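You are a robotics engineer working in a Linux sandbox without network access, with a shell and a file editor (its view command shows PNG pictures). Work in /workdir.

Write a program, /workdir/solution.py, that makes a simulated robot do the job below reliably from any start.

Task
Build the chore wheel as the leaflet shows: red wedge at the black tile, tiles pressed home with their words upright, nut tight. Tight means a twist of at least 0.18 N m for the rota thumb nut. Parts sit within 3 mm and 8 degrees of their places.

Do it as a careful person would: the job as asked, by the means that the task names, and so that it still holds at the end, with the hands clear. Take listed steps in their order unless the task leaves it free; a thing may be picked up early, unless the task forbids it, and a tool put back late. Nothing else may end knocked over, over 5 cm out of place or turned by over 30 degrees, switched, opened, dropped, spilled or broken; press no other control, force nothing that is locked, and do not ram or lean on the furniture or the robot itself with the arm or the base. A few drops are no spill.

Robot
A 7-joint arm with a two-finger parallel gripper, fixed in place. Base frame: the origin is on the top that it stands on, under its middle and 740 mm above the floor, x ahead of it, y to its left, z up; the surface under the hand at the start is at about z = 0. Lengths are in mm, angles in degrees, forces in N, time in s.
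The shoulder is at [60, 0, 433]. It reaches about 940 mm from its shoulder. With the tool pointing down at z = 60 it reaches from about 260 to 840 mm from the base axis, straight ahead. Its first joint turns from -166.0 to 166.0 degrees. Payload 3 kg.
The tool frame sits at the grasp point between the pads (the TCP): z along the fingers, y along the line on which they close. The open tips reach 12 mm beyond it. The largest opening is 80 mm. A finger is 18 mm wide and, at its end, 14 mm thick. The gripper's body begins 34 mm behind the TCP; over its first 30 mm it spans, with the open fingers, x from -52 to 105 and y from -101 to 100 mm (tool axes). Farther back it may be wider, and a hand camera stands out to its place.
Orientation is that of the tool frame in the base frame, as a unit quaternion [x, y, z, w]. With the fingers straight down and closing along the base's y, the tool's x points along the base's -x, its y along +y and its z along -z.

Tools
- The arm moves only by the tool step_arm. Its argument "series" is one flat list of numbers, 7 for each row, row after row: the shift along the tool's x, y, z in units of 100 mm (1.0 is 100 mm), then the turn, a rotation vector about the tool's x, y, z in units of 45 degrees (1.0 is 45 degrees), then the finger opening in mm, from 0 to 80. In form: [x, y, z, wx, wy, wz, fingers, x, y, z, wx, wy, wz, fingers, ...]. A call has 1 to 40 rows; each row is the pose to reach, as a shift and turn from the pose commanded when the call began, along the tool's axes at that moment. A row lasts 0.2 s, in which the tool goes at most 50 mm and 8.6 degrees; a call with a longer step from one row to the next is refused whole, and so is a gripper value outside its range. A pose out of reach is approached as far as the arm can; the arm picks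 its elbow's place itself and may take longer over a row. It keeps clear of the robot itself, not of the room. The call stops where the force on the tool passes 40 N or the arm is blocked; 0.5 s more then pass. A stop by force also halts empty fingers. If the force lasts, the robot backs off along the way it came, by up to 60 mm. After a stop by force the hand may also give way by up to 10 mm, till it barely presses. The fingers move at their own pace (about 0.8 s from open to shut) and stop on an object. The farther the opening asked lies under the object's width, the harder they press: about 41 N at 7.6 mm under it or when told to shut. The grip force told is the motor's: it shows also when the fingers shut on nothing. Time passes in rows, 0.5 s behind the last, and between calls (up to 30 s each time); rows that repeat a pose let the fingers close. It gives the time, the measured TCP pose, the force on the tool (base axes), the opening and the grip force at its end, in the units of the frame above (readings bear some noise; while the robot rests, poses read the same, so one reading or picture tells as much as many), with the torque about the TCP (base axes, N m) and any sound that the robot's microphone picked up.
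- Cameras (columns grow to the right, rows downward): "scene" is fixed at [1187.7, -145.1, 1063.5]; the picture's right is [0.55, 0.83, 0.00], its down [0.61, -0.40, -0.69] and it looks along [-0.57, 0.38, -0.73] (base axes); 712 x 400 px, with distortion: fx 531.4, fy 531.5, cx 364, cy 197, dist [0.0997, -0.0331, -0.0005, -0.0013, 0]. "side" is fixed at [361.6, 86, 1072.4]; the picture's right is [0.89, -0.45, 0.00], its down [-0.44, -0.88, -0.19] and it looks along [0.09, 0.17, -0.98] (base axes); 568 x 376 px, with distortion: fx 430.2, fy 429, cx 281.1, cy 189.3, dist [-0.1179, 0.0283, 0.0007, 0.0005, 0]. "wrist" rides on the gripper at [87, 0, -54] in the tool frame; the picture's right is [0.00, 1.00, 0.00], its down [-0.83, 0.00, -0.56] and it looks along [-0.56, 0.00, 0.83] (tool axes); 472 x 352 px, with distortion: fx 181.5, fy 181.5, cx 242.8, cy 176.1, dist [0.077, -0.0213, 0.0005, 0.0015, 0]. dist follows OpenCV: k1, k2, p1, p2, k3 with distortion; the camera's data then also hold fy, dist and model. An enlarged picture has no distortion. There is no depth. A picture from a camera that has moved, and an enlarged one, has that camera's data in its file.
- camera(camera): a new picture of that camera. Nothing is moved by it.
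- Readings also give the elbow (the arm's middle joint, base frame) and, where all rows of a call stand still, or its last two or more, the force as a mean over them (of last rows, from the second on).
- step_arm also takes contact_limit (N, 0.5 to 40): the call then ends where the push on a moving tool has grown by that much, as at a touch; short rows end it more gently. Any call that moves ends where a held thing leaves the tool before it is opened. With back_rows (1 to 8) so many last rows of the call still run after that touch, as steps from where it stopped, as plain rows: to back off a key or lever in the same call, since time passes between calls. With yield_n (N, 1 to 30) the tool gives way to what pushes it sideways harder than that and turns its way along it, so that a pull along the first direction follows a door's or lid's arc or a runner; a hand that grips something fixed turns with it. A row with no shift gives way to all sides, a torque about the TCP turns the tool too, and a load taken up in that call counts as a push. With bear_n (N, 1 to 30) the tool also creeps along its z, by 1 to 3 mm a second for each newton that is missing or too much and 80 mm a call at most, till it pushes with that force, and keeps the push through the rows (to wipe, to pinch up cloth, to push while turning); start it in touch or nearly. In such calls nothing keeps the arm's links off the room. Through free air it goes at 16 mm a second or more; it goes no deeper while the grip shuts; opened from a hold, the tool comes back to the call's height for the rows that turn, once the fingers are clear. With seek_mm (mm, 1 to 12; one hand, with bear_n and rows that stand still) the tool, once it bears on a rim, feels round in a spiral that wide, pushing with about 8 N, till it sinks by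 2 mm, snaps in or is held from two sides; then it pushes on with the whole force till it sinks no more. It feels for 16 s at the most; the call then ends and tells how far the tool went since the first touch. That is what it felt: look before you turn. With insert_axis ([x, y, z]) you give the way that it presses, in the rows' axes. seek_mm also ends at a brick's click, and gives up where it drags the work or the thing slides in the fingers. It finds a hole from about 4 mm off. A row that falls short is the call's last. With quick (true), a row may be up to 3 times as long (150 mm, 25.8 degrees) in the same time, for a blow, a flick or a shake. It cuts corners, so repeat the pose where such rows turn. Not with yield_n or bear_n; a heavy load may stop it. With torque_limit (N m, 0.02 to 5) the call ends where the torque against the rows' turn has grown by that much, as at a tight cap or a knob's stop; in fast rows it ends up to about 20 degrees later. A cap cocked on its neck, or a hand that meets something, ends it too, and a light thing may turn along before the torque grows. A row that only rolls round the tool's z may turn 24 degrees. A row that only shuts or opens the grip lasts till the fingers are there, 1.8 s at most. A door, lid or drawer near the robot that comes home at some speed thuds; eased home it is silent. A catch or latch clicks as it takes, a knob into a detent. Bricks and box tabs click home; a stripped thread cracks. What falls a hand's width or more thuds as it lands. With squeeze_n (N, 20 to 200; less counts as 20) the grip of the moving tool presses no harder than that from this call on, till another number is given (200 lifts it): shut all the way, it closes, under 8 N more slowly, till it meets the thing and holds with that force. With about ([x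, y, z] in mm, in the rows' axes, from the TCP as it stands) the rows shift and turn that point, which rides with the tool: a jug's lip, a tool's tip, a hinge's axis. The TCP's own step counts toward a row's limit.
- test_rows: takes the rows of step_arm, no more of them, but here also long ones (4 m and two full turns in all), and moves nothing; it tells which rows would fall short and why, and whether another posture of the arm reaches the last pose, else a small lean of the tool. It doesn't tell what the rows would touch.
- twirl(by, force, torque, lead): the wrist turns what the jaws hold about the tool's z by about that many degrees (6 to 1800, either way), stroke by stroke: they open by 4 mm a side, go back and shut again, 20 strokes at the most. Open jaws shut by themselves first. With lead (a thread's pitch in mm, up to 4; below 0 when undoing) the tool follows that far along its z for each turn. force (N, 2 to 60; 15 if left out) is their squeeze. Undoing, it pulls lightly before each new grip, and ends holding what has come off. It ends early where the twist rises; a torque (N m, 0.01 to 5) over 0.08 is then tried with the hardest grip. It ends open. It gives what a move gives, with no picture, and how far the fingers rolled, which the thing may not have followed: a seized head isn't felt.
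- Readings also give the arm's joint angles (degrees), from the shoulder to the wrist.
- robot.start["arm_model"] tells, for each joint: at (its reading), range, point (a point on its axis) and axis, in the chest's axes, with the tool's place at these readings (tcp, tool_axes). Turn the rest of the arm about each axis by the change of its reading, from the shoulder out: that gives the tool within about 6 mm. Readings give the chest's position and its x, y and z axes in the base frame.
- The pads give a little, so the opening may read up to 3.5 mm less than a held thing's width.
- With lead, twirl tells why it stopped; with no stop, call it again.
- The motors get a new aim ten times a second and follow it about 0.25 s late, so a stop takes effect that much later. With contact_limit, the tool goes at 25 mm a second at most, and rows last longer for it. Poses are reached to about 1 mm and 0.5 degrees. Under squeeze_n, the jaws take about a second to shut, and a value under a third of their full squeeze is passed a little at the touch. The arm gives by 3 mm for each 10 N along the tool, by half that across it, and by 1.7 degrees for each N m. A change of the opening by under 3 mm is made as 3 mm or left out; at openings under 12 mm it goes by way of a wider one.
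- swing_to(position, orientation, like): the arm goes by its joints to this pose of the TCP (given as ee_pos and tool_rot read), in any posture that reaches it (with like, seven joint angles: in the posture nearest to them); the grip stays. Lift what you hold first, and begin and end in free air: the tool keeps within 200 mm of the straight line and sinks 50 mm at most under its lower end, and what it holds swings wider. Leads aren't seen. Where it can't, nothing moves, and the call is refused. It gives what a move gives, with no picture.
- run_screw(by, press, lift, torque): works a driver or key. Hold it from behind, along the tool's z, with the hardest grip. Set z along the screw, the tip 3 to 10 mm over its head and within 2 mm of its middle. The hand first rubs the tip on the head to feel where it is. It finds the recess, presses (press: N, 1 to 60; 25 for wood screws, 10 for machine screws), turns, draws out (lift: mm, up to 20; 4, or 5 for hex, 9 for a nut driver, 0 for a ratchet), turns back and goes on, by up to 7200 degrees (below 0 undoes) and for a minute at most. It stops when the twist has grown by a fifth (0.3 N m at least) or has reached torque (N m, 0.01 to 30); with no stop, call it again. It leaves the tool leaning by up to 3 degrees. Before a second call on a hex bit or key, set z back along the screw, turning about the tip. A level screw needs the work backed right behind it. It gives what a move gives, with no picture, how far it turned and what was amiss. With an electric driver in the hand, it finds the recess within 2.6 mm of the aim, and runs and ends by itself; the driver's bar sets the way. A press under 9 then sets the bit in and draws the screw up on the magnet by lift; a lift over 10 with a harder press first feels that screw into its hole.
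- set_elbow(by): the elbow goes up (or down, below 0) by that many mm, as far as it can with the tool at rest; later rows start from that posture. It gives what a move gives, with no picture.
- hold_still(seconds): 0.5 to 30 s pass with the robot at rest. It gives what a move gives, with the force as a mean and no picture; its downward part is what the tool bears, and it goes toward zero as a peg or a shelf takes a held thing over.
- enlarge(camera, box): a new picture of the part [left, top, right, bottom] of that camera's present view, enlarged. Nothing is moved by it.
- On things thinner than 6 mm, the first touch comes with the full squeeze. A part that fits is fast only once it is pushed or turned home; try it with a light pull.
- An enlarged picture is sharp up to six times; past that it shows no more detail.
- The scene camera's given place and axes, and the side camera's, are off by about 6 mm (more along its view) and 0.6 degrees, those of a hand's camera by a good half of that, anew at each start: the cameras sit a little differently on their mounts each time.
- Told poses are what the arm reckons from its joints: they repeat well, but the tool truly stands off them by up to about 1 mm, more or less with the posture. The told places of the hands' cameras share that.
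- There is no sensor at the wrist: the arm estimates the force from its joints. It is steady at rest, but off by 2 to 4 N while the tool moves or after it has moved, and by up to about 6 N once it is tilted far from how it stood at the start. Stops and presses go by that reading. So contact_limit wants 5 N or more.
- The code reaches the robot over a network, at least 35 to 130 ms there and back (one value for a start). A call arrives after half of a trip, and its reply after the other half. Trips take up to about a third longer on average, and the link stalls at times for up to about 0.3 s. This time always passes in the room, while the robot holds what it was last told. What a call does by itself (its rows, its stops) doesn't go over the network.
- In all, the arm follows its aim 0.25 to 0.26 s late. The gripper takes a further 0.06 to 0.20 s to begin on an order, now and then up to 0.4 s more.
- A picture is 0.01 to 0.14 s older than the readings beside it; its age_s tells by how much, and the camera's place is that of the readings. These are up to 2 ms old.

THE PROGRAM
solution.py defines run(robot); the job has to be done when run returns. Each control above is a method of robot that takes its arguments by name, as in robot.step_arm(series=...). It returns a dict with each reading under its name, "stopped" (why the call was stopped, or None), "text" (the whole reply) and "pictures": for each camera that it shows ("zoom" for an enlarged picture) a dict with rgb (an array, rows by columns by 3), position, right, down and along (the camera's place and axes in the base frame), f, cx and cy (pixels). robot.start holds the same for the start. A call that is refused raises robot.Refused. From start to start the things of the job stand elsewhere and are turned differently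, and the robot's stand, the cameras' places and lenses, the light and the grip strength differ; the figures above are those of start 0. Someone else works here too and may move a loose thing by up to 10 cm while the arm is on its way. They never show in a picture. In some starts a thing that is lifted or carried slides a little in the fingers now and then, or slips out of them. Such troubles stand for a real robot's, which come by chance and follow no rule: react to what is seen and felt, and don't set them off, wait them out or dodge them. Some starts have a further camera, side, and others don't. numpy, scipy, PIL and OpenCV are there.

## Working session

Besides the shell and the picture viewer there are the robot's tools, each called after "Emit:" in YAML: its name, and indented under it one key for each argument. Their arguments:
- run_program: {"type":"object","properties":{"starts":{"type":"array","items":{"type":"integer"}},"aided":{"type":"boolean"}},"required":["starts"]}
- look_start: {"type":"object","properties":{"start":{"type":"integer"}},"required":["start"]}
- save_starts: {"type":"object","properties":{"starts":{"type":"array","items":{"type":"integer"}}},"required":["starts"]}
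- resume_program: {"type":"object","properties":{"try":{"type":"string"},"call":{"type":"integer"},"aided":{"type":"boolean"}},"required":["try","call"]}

Start 0 reads:
clock: 0.0
ee_pos: [482.1, -26.4, 310.5]
tool_rot: [0.0, 1.0, 0.0, 0.0]
force: [0.0, 0.0, 0.0]
wrist_torque: [0.0, 0.0, 0.0]
width: 79.9
grasp_force: 0.0
joint angles: [3.2, -10.3, -6.9, 150.2, -1.9, 40.0, -2.1]
elbow: [85.1, -9.1, 759.0]
chest position: [-0.1, 0.1, 433.0]
chest axes: [[1.0, -0.0004, 0.0], [0.0004, 1.0, 0.0], [0.0, 0.0, 1.0]]
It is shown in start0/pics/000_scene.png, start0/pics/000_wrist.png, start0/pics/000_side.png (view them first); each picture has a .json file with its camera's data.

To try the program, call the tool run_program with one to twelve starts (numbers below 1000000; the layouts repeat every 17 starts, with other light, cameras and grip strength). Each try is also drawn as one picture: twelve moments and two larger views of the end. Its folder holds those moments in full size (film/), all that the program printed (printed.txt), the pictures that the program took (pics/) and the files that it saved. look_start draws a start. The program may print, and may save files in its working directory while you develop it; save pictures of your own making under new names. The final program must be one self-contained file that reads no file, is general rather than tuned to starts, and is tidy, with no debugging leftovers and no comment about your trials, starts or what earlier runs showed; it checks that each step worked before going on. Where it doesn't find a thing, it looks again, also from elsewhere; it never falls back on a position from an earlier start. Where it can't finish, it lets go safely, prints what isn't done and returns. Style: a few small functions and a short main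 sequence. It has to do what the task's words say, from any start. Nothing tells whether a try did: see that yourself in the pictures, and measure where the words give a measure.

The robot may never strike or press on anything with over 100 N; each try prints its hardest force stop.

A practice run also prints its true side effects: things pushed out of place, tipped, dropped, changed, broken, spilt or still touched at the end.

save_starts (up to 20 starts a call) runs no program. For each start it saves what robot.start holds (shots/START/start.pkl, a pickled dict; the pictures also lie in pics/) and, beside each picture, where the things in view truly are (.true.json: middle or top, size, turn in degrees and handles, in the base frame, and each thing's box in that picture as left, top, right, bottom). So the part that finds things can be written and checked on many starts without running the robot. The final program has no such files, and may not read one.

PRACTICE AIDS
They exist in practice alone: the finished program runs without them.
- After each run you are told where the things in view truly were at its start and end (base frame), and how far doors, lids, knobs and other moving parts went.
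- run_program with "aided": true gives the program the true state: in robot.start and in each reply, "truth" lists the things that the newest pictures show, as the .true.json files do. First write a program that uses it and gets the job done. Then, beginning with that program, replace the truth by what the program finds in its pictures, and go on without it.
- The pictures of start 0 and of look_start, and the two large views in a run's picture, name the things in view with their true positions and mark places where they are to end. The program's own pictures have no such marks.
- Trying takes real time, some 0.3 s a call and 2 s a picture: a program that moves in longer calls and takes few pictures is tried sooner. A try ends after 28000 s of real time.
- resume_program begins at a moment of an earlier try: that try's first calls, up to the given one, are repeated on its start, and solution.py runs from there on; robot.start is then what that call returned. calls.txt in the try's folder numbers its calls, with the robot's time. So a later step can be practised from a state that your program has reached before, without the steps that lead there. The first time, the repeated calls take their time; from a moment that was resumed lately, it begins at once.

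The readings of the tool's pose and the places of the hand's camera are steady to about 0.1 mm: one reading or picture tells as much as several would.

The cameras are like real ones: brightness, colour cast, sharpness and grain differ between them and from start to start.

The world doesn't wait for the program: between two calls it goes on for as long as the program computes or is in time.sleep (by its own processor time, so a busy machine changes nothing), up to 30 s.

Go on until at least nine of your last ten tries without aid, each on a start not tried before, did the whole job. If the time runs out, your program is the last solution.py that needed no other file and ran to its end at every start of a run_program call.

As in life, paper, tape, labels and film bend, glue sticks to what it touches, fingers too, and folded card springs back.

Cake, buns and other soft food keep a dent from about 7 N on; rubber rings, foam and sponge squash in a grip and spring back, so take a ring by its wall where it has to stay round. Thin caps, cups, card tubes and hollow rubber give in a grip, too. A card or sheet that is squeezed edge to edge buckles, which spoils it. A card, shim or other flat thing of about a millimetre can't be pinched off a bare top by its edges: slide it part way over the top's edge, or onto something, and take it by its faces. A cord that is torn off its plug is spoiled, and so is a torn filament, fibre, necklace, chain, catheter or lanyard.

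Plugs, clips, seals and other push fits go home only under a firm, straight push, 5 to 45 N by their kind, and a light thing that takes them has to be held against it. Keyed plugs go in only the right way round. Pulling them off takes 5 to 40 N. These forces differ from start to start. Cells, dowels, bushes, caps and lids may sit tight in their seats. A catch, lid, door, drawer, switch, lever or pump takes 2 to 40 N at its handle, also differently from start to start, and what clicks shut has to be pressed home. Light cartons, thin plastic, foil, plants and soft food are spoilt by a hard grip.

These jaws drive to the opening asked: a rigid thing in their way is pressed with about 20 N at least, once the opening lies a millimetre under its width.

```bash
cd /workdir; ls -laR . | head -50; cat start0/pics/*.json; nproc; free -g; python3 -V
```

```text
.:
total 16
drwxr-xr-x  4 agent agent 4096 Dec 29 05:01 .
drwxr-xr-x 22 root  root  4096 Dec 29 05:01 ..
drwxr-xr-x  2 agent agent 4096 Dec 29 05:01 pics
drwxr-xr-x  3 agent agent 4096 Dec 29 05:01 start0

./pics:
total 8
drwxr-xr-x 2 agent agent 4096 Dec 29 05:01 .
drwxr-xr-x 4 agent agent 4096 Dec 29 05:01 ..

./start0:
total 12
drwxr-xr-x 3 agent agent 4096 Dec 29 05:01 .
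drwxr-xr-x 4 agent agent 4096 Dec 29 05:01 ..
drwxr-xr-x 2 agent agent 4096 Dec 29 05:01 pics

./start0/pics:
total 1020
drwxr-xr-x 2 agent agent   4096 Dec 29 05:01 .
drwxr-xr-x 3 agent agent   4096 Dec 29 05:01 ..
-rw-r--r-- 1 agent agent    276 Jan  1  1970 000_scene.json
-rw-r--r-- 1 agent agent 475850 Jan  1  1970 000_scene.png
-rw-r--r-- 1 agent agent    271 Jan  1  1970 000_side.json
-rw-r--r-- 1 agent agent 325182 Jan  1  1970 000_side.png
-rw-r--r-- 1 agent agent    268 Jan  1  1970 000_wrist.json
-rw-r--r-- 1 agent agent 215697 Jan  1  1970 000_wrist.png
{"position": [1187.7, -145.1, 1063.5], "right": [0.5503, 0.835, 0.0], "down": [0.6075, -0.4004, -0.6861], "along": [-0.5728, 0.3776, -0.7275], "f": 531.4, "cx": 364.0, "cy": 197.0, "fy": 531.5, "dist": [0.0997, -0.0331, -0.0005, -0.0013, 0], "model": "radial", "age_s": 0.127}{"position": [361.6, 86.0, 1072.4], "right": [0.8949, -0.4462, 0.0], "down": [-0.438, -0.8786, -0.1904], "along": [0.085, 0.1704, -0.9817], "f": 430.2, "cx": 281.1, "cy": 189.3, "fy": 429.0, "dist": [-0.1179, 0.0283, 0.0007, 0.0005, 0], "model": "radial", "age_s": 0.104}{"position": [394.8, -26.5, 363.3], "right": [-0.0, 1.0, -0.0008], "down": [0.8278, 0.0005, 0.5611], "along": [0.5611, -0.0007, -0.8278], "f": 181.5, "cx": 242.8, "cy": 176.1, "fy": 181.5, "dist": [0.077, -0.0213, 0.0005, 0.0015, 0], "model": "radial", "age_s": 0.116}2
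               total        used        free      shared  buff/cache   available
Mem:               3           0           3           0           0           3
Swap:              0           0           0
Python 3.13.15
```

View /workdir/start0/pics/000_scene.png

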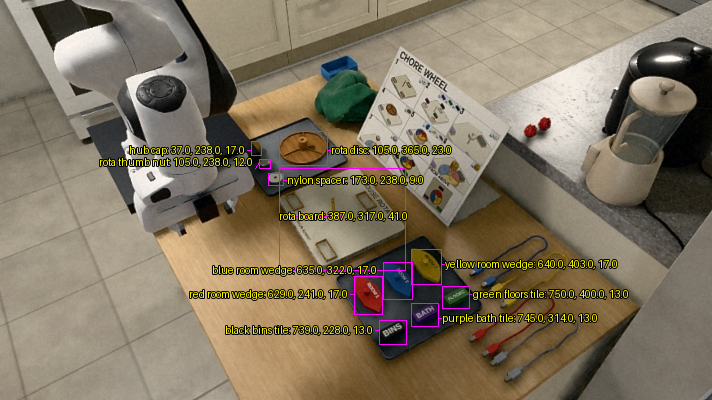

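View /workdir/start0/pics/000_wrist.png

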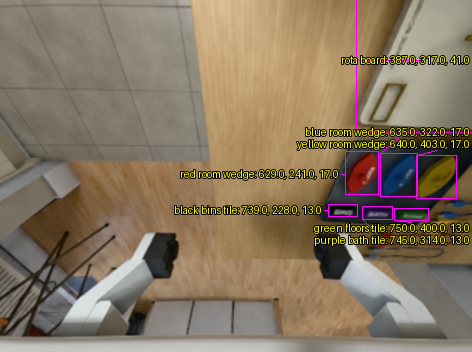

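View /workdir/start0/pics/000_side.png

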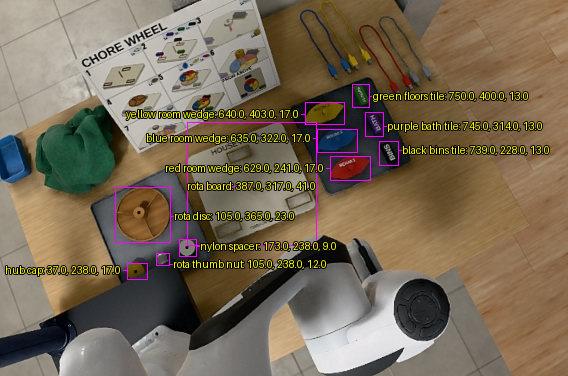

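Emit:
save_starts:
  starts: [0,1,2,3,4,5,6,7,8,9,10,11,12,13,14,15,16]

```text
shots/0: start.pkl, pics/000_scene.true.json, pics/000_wrist.true.json, pics/000_side.true.json
shots/1: start.pkl, pics/000_scene.true.json, pics/000_wrist.true.json, pics/000_side.true.json
shots/2: start.pkl, pics/000_scene.true.json, pics/000_wrist.true.json, pics/000_side.true.json
shots/3: start.pkl, pics/000_scene.true.json, pics/000_wrist.true.json, pics/000_side.true.json
shots/4: start.pkl, pics/000_scene.true.json, pics/000_wrist.true.json, pics/000_side.true.json
shots/5: start.pkl, pics/000_scene.true.json, pics/000_wrist.true.json, pics/000_side.true.json
shots/6: start.pkl, pics/000_scene.true.json, pics/000_wrist.true.json, pics/000_side.true.json
shots/7: start.pkl, pics/000_scene.true.json, pics/000_wrist.true.json, pics/000_side.true.json
shots/8: start.pkl, pics/000_scene.true.json, pics/000_wrist.true.json, pics/000_side.true.json
shots/9: start.pkl, pics/000_scene.true.json, pics/000_wrist.true.json, pics/000_side.true.json
shots/10: start.pkl, pics/000_scene.true.json, pics/000_wrist.true.json, pics/000_side.true.json
shots/11: start.pkl, pics/000_scene.true.json, pics/000_wrist.true.json, pics/000_side.true.json
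shots/12: start.pkl, pics/000_scene.true.json, pics/000_wrist.true.json, pics/000_side.true.json
shots/13: start.pkl, pics/000_scene.true.json, pics/000_wrist.true.json, pics/000_side.true.json
shots/14: start.pkl, pics/000_scene.true.json, pics/000_wrist.true.json, pics/000_side.true.json
shots/15: start.pkl, pics/000_scene.true.json, pics/000_wrist.true.json, pics/000_side.true.json
shots/16: start.pkl, pics/000_scene.true.json, pics/000_wrist.true.json, pics/000_side.true.json
```

```bash
cd /workdir; cat > solution.py <<'E'
import numpy as np, pickle
from PIL import Image
def run(robot):
    print({k:v for k,v in robot.start.items() if k!='pictures'})
    for cam,box in [('scene',[350,40,520,230]),('scene',[355,45,440,140]),('scene',[420,70,510,165]),('scene',[355,110,440,200]),('scene',[410,135,500,230]),('scene',[270,160,420,275]),('scene',[240,115,350,200]),('scene',[340,235,490,365]),('side',[75,0,290,155]),('side',[95,160,210,290]),('side',[180,110,330,250]),('side',[295,70,420,200])]:
        r=robot.enlarge(camera=cam,box=box)
        print(r['text'])
        print({k:(v.shape if k=='rgb' else v) for k,v in r['pictures']['zoom'].items()})
E
```

```text
(no output)
```

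Emit:
run_program:
  starts: [0]
  aided: true

```text
start 0: the program ran to its end; ended at 1 s after 12 calls; force stops 0; side effects: none; picture: runs/002_start0/film.png
truly, at the start (base frame, mm): rota board middle [387.0, 317.0, 41.0], turned -4.0 degrees; nylon spacer middle [173.0, 238.0, 9.0], turned 180.0 degrees; rota disc middle [105.0, 365.0, 23.0], turned 0.0 degrees; hub cap middle [37.0, 238.0, 17.0], turned 180.0 degrees; red room wedge middle [629.0, 241.0, 17.0], turned -4.0 degrees; yellow room wedge middle [640.0, 403.0, 17.0], turned -4.0 degrees; blue room wedge middle [635.0, 322.0, 17.0], turned -4.0 degrees; rota thumb nut middle [105.0, 238.0, 12.0], turned 180.0 degrees; black bins tile middle [739.0, 228.0, 13.0], turned 86.0 degrees; green floors tile middle [750.0, 400.0, 13.0], turned 86.0 degrees; purple bath tile middle [745.0, 314.0, 13.0], turned 86.0 degrees
truly, at the end (base frame, mm): rota board middle [387.0, 317.0, 41.0], turned -4.0 degrees; nylon spacer middle [173.0, 238.0, 9.0], turned 180.0 degrees; rota disc middle [105.0, 365.0, 23.0], turned 0.0 degrees; hub cap middle [37.0, 238.0, 17.0], turned 180.0 degrees; red room wedge middle [629.0, 241.0, 17.0], turned -4.0 degrees; yellow room wedge middle [640.0, 403.0, 17.0], turned -4.0 degrees; blue room wedge middle [635.0, 322.0, 17.0], turned -4.0 degrees; rota thumb nut middle [105.0, 238.0, 12.0], turned 180.0 degrees; black bins tile middle [739.0, 228.0, 13.0], turned 86.0 degrees; green floors tile middle [750.0, 400.0, 13.0], turned 86.0 degrees; purple bath tile middle [745.0, 314.0, 13.0], turned 86.0 degrees
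, -0.7275]), 'f': 2355.9, 'cx': 207.6, 'cy': 384.3, 'age_s': 0.126, 'rgb': (398, 712, 3)}
4.19 times; it has an f, cx and cy of its own
{'position': array([1187.7, -145.1, 1063.5]), 'right': array([0.5503, 0.835 , 0.    ]), 'down': array([ 0.6075, -0.4004, -0.6861]), 'along': array([-0.5728,  0.3776, -0.7275]), 'f': 2228.8, 'cx': -24.1, 'cy': 259.4, 'age_s': 0.106, 'rgb': (398, 712, 3)}
3.46 times; it has an f, cx and cy of its own
{'position': array([1187.7, -145.1, 1063.5]), 'right': array([0.5503, 0.835 , 0.    ]), 'down': array([ 0.6075, -0.4004, -0.6861]), 'along': array([-0.5728,  0.3776, -0.7275]), 'f': 1840.1, 'cx': 421.2, 'cy': 127.9, 'age_s': 0.129, 'rgb': (398, 712, 3)}
4.69 times; it has an f, cx and cy of its own
{'position': array([1187.7, -145.1, 1063.5]), 'right': array([0.5503, 0.835 , 0.    ]), 'down': array([ 0.6075, -0.4004, -0.6861]), 'along': array([-0.5728,  0.3776, -0.7275]), 'f': 2493.4, 'cx': 677.8, 'cy': 383.5, 'age_s': 0.109, 'rgb': (398, 712, 3)}
3.09 times; it has an f, cx and cy of its own
{'position': array([1187.7, -145.1, 1063.5]), 'right': array([0.5503, 0.835 , 0.    ]), 'down': array([ 0.6075, -0.4004, -0.6861]), 'along': array([-0.5728,  0.3776, -0.7275]), 'f': 1642.8, 'cx': 199.1, 'cy': -116.9, 'age_s': 0.122, 'rgb': (398, 712, 3)}
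2.27 times; it has an f, cx and cy of its own
{'position': array([ 361.6,   86. , 1072.4]), 'right': array([ 0.8949, -0.4462,  0.    ]), 'down': array([-0.438 , -0.8786, -0.1904]), 'along': array([ 0.085 ,  0.1704, -0.9817]), 'f': 978.2, 'cx': 520.4, 'cy': 454.7, 'age_s': 0.112, 'rgb': (377, 568, 3)}
2.81 times; it has an f, cx and cy of its own
{'position': array([ 361.6,   86. , 1072.4]), 'right': array([ 0.8949, -0.4462,  0.    ]), 'down': array([-0.438 , -0.8786, -0.1904]), 'along': array([ 0.085 ,  0.1704, -0.9817]), 'f': 1208.4, 'cx': 653.3, 'cy': 84.6, 'age_s': 0.125, 'rgb': (377, 568, 3)}
2.65 times; it has an f, cx and cy of its own
{'position': array([ 361.6,   86. , 1072.4]), 'right': array([ 0.8949, -0.4462,  0.    ]), 'down': array([-0.438 , -0.8786, -0.1904]), 'along': array([ 0.085 ,  0.1704, -0.9817]), 'f': 1142.1, 'cx': 354.3, 'cy': 213.4, 'age_s': 0.105, 'rgb': (377, 568, 3)}
2.83 times; it has an f, cx and cy of its own
{'position': array([ 361.6,   86. , 1072.4]), 'right': array([ 0.8949, -0.4462,  0.    ]), 'down': array([-0.438 , -0.8786, -0.1904]), 'along': array([ 0.085 ,  0.1704, -0.9817]), 'f': 1216.3, 'cx': 63.6, 'cy': 345.8, 'age_s': 0.118, 'rgb': (377, 568, 3)}
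```

```bash
cd /workdir; ls -R runs/002_start0 | head -70; head -c 9000 runs/002_start0/printed.txt; echo; cat shots/0/pics/000_scene.true.json; ls shots/*/pics | grep -c side.png
```

```text
runs/002_start0:
calls.txt
film
film.png
pics
printed.txt
solution.py

runs/002_start0/film:
00_0s.png
01_0s.png
02_0s.png
03_0s.png
04_0s.png
05_0s.png
06_1s.png
07_1s.png
08_1s.png
09_1s.png
10_1s.png
11_1s.png

runs/002_start0/pics:
000_scene.json
000_scene.png
000_side.json
000_side.png
000_wrist.json
000_wrist.png
001_zoom.json
001_zoom.png
002_zoom.json
002_zoom.png
003_zoom.json
003_zoom.png
004_zoom.json
004_zoom.png
005_zoom.json
005_zoom.png
006_zoom.json
006_zoom.png
007_zoom.json
007_zoom.png
008_zoom.json
008_zoom.png
009_zoom.json
009_zoom.png
010_zoom.json
010_zoom.png
011_zoom.json
011_zoom.png
012_zoom.json
012_zoom.png
{'stopped': None, 'text': 'clock: 0.0\nee_pos: [482.1, -26.4, 310.5]\ntool_rot: [0.0, 1.0, 0.0, 0.0]\nforce: [0.0, 0.0, 0.0]\nwrist_torque: [0.0, 0.0, 0.0]\nwidth: 79.9\ngrasp_force: 0.0\njoint angles: [3.2, -10.3, -6.9, 150.2, -1.9, 40.0, -2.1]\nelbow: [85.1, -9.1, 759.0]\nchest position: [-0.1, 0.1, 433.0]\nchest axes: [[1.0, -0.0004, 0.0], [0.0004, 1.0, 0.0], [0.0, 0.0, 1.0]]', 'clock': 0.0, 'ee_pos': [482.1, -26.4, 310.5], 'tool_rot': [0.0, 1.0, 0.0, 0.0], 'force': [0.0, 0.0, 0.0], 'wrist_torque': [0.0, 0.0, 0.0], 'width': 79.9, 'grasp_force': 0.0, 'joint angles': [3.2, -10.3, -6.9, 150.2, -1.9, 40.0, -2.1], 'elbow': [85.1, -9.1, 759.0], 'chest position': [-0.1, 0.1, 433.0], 'chest axes': [[1.0, -0.0004, 0.0], [0.0004, 1.0, 0.0], [0.0, 0.0, 1.0]], 'truth': [{'name': 'rota board', 'centre': [387.0, 317.0, 41.0], 'size': [264.0, 244.0, 82.0], 'yaw': -4.0, 'tilt': 0, 'foot_top_z': [0.0, 82.0]}, {'name': 'nylon spacer', 'centre': [173.0, 238.0, 9.0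], 'size': [40.0, 40.0, 10.0], 'yaw': 180.0, 'tilt': 0, 'foot_top_z': [4.0, 14.0]}, {'name': 'rota disc', 'centre': [105.0, 365.0, 23.0], 'size': [140.0, 140.0, 38.0], 'yaw': 0.0, 'tilt': 0, 'foot_top_z': [4.0, 42.0]}, {'name': 'hub cap', 'centre': [37.0, 238.0, 17.0], 'size': [43.0, 43.0, 26.0], 'yaw': 180.0, 'tilt': 0, 'foot_top_z': [4.0, 30.0]}, {'name': 'red room wedge', 'centre': [629.0, 241.0, 17.0], 'size': [112.0, 50.0, 26.0], 'yaw': -4.0, 'tilt': 0, 'foot_top_z': [4.0, 30.0]}, {'name': 'yellow room wedge', 'centre': [640.0, 403.0, 17.0], 'size': [112.0, 50.0, 26.0], 'yaw': -4.0, 'tilt': 0, 'foot_top_z': [4.0, 30.0]}, {'name': 'blue room wedge', 'centre': [635.0, 322.0, 17.0], 'size': [112.0, 50.0, 26.0], 'yaw': -4.0, 'tilt': 0, 'foot_top_z': [4.0, 30.0]}, {'name': 'rota thumb nut', 'centre': [105.0, 238.0, 12.0], 'size': [30.0, 30.0, 16.0], 'yaw': 180.0, 'tilt': 0, 'foot_top_z': [4.0, 20.0]}, {'name': 'black bins tile', 'centre': [739.0, 228.0, 13.0], 'size': [56.0, 24.0, 18.0], 'yaw': 86.0, 'tilt': 0, 'foot_top_z': [4.0, 22.0]}, {'name': 'green floors tile', 'centre': [750.0, 400.0, 13.0], 'size': [56.0, 24.0, 18.0], 'yaw': 86.0, 'tilt': 0, 'foot_top_z': [4.0, 22.0]}, {'name': 'purple bath tile', 'centre': [745.0, 314.0, 13.0], 'size': [56.0, 24.0, 18.0], 'yaw': 86.0, 'tilt': 0, 'foot_top_z': [4.0, 22.0]}], 'arm_model': {'at': [3.19, -10.31, -6.9, 150.23, -1.94, 40.05, -2.12], 'range': [[-164.0, 164.0], [-99.0, 99.0], [-164.0, 164.0], [6.0, 174.0], [-164.0, 164.0], [-33.0, 179.0], [-209.0, 119.0]], 'point': [[60.0, 0.0, 0.0], [60.0, 0.0, 0.0], [3.5, -3.1, 310.9], [84.5, -8.6, 325.6], [394.3, -22.9, 84.6], [394.3, -22.9, 84.6], [482.2, -26.1, -22.4]], 'axis': [[0.0, 0.0, 1.0], [-0.0557, 0.9984, 0.0], [-0.1787, -0.01, 0.9838], [0.0628, 0.9978, 0.0215], [0.6427, -0.0239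, -0.7657], [0.0369, 0.9993, -0.0002], [-0.0003, -0.0002, -1.0]], 'slides': [False, False, False, False, False, False, False], 'tcp': [482.2, -26.2, -122.4], 'tool_axes': [[-1.0, -0.0001, 0.0003], [-0.0001, 1.0, -0.0002], [-0.0003, -0.0002, -1.0]]}}
2.11 times; it has an f, cx and cy of its own
{'position': array([1187.7, -145.1, 1063.5]), 'right': array([0.5503, 0.835 , 0.    ]), 'down': array([ 0.6075, -0.4004, -0.6861]), 'along': array([-0.5728,  0.3776, -0.7275]), 'f': 1120.7, 'cx': 207.3, 'cy': 328.0, 'age_s': 0.11, 'rgb': (398, 712, 3)}
4.24 times; it has an f, cx and cy of its own
{'position': array([1187.7, -145.1, 1063.5]), 'right': array([0.5503, 0.835 , 0.    ]), 'down': array([ 0.6075, -0.4004, -0.6861]), 'along': array([-0.5728,  0.3776, -0.7275]), 'f': 2252.0, 'cx': 214.3, 'cy': 638.5, 'age_s': 0.123, 'rgb': (398, 712, 3)}
4.22 times; it has an f, cx and cy of its own
{'position': array([1187.7, -145.1, 1063.5]), 'right': array([0.5503, 0.835 , 0.    ]), 'down': array([ 0.6075, -0.4004, -0.6861]), 'along': array([-0.5728,  0.3776, -0.7275]), 'f': 2240.4, 'cx': -67.3, 'cy': 531.7, 'age_s': 0.137, 'rgb': (398, 712, 3)}
4.43 times; it has an f, cx and cy of its own
{'position': array([1187.7, -145.1, 1063.5]), 'right': array([0.5503, 0.835 , 0.    ]), 'down': array([ 0.6075, -0.4004, -0.6861]), 'along': array([-0.5728,  0.3776, -0.7275]), 'f': 2355.9, 'cx': 207.6, 'cy': 384.3, 'age_s': 0.126, 'rgb': (398, 712, 3)}
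4.19 times; it has an f, cx and cy of its own
{'position': array([1187.7, -145.1, 1063.5]), 'right': array([0.5503, 0.835 , 0.    ]), 'down': array([ 0.6075, -0.4004, -0.6861]), 'along': array([-0.5728,  0.3776, -0.7275]), 'f': 2228.8, 'cx': -24.1, 'cy': 259.4, 'age_s': 0.106, 'rgb': (398, 712, 3)}
3.46 times; it has an f, cx and cy of its own
{'position': array([1187.7, -145.1, 1063.5]), 'right': array([0.5503, 0.835 , 0.    ]), 'down': array([ 0.6075, -0.4004, -0.6861]), 'along': array([-0.5728,  0.3776, -0.7275]), 'f': 1840.1, 'cx': 421.2, 'cy': 127.9, 'age_s': 0.129, 'rgb': (398, 712, 3)}
4.69 times; it has an f, cx and cy of its own
{'position': array([1187.7, -145.1, 1063.5]), 'right': array([0.5503, 0.835 , 0.    ]), 'down': array([ 0.6075, -0.4004, -0.6861]), 'along': array([-0.5728,  0.3776, -0.7275]), 'f': 2493.4, 'cx': 677.8, 'cy': 383.5, 'age_s': 0.109, 'rgb': (398, 712, 3)}
3.09 times; it has an f, cx and cy of its own
{'position': array([1187.7, -145.1, 1063.5]), 'right': array([0.5503, 0.835 , 0.    ]), 'down': array([ 0.6075, -0.4004, -0.6861]), 'along': array([-0.5728,  0.3776, -0.7275]), 'f': 1642.8, 'cx': 199.1, 'cy': -116.9, 'age_s': 0.122, 'rgb': (398, 712, 3)}
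2.27 times; it has an f, cx and cy of its own
{'position': array([ 361.6,   86. , 1072.4]), 'right': array([ 0.8949, -0.4462,  0.    ]), 'down': array([-0.438 , -0.8786, -0.1904]), 'along': array([ 0.085 ,  0.1704, -0.9817]), 'f': 978.2, 'cx': 520.4, 'cy': 454.7, 'age_s': 0.112, 'rgb': (377, 568, 3)}
2.81 times; it has an f, cx and cy of its own
{'position': array([ 361.6,   86. , 1072.4]), 'right': array([ 0.8949, -0.4462,  0.    ]), 'down': array([-0.438 , -0.8786, -0.1904]), 'along': array([ 0.085 ,  0.1704, -0.9817]), 'f': 1208.4, 'cx': 653.3, 'cy': 84.6, 'age_s': 0.125, 'rgb': (377, 568, 3)}
2.65 times; it has an f, cx and cy of its own
{'position': array([ 361.6,   86. , 1072.4]), 'right': array([ 0.8949, -0.4462,  0.    ]), 'down': array([-0.438 , -0.8786, -0.1904]), 'along': array([ 0.085 ,  0.1704, -0.9817]), 'f': 1142.1, 'cx': 354.3, 'cy': 213.4, 'age_s': 0.105, 'rgb': (377, 568, 3)}
2.83 times; it has an f, cx and cy of its own
{'position': array([ 361.6,   86. , 1072.4]), 'right': array([ 0.8949, -0.4462,  0.    ]), 'down': array([-0.438 , -0.8786, -0.1904]), 'along': array([ 0.085 ,  0.1704, -0.9817]), 'f': 1216.3, 'cx': 63.6, 'cy': 345.8, 'age_s': 0.118, 'rgb': (377, 568, 3)}

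{"time_s": 0.0, "things": [{"name": "rota board", "centre": [387.0, 317.0, 41.0], "size": [264.0, 244.0, 82.0], "yaw": -4.0, "tilt": 0, "foot_top_z": [0.0, 82.0], "box": [279, 168, 405, 270]}, {"name": "nylon spacer", "centre": [173.0, 238.0, 9.0], "size": [40.0, 40.0, 10.0], "yaw": 180.0, "tilt": 0, "foot_top_z": [4.0, 14.0], "box": [268, 173, 283, 185]}, {"name": "rota disc", "centre": [105.0, 365.0, 23.0], "size": [140.0, 140.0, 38.0], "yaw": 0.0, "tilt": 0, "foot_top_z": [4.0, 42.0], "box": [279, 131, 327, 165]}, {"name": "hub cap", "centre": [37.0, 238.0, 17.0], "size": [43.0, 43.0, 26.0], "yaw": 180.0, "tilt": 0, "foot_top_z": [4.0, 30.0], "box": [251, 141, 261, 155]}, {"name": "red room wedge", "centre": [629.0, 241.0, 17.0], "size": [112.0, 50.0, 26.0], "yaw": -4.0, "tilt": 0, "foot_top_z": [4.0, 30.0], "box": [354, 276, 382, 314]}, {"name": "yellow room wedge", "centre": [640.0, 403.0, 17.0], "size": [112.0, 50.0, 26.0], "yaw": -4.0, "tilt": 0, "foot_top_z": [4.0, 30.0], "box": [411, 249, 441, 284]}, {"name": "blue room wedge", "centre": [635.0, 322.0, 17.0], "size": [112.0, 50.0, 26.0], "yaw": -4.0, "tilt": 0, "foot_top_z": [4.0, 30.0], "box": [383, 262, 412, 299]}, {"name": "rota thumb nut", "centre": [105.0, 238.0, 12.0], "size": [30.0, 30.0, 16.0], "yaw": 180.0, "tilt": 0, "foot_top_z": [4.0, 20.0], "box": [259, 159, 270, 168]}, {"name": "black bins tile", "centre": [739.0, 228.0, 13.0], "size": [56.0, 24.0, 18.0], "yaw": 86.0, "tilt": 0, "foot_top_z": [4.0, 22.0], "box": [379, 320, 406, 344]}, {"name": "green floors tile", "centre": [750.0, 400.0, 13.0], "size": [56.0, 24.0, 18.0], "yaw": 86.0, "tilt": 0, "foot_top_z": [4.0, 22.0], "box": [442, 286, 469, 308]}, {"name": "purple bath tile", "centre": [745.0, 314.0, 13.0], "size": [56.0, 24.0, 18.0], "yaw": 86.0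, "tilt": 0, "foot_top_z": [4.0, 22.0], "box": [411, 303, 438, 326]}]}17
```

```bash
cd /workdir; cat > mont.py <<'E'
import sys
from PIL import Image, ImageDraw
def mont(files,out,cols=2,scale=1.0,label=True):
    ims=[Image.open(f).convert('RGB') for f in files]
    ims=[i.resize((int(i.width*scale),int(i.height*scale)),Image.LANCZOS) for i in ims]
    w=max(i.width for i in ims);h=max(i.height for i in ims)
    rows=(len(ims)+cols-1)//cols
    M=Image.new('RGB',(w*cols,h*rows))
    d=ImageDraw.Draw(M)
    for k,i in enumerate(ims):
        M.paste(i,(k%cols*w,k//cols*h))
        if label: d.text((k%cols*w+3,k//cols*h+3),'/'.join(files[k].split('/')[-3:]),fill=(255,255,0))
    M.save(out)
if __name__=='__main__':
    mont(sys.argv[4:],sys.argv[1],int(sys.argv[2]),float(sys.argv[3]))
E
P=runs/002_start0/pics; python3 mont.py pics/a.png 2 1.2 $P/00[2-5]_zoom.png;python3 mont.py pics/b.png 2 1.2 $P/00[6-8]_zoom.png $P/01[0-2]_zoom.png; python3 mont.py pics/c.png 3 0.8 shots/{0..8}/pics/000_scene.png;python3 mont.py pics/d.png 3 0.8 shots/{9..16}/pics/000_scene.png; ls shots/*/pics/*side.png
```

```text
shots/0/pics/000_side.png
shots/1/pics/000_side.png
shots/10/pics/000_side.png
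shots/11/pics/000_side.png
shots/12/pics/000_side.png
shots/13/pics/000_side.png
shots/14/pics/000_side.png
shots/15/pics/000_side.png
shots/16/pics/000_side.png
shots/2/pics/000_side.png
shots/3/pics/000_side.png
shots/4/pics/000_side.png
shots/5/pics/000_side.png
shots/6/pics/000_side.png
shots/7/pics/000_side.png
shots/8/pics/000_side.png
shots/9/pics/000_side.png
```

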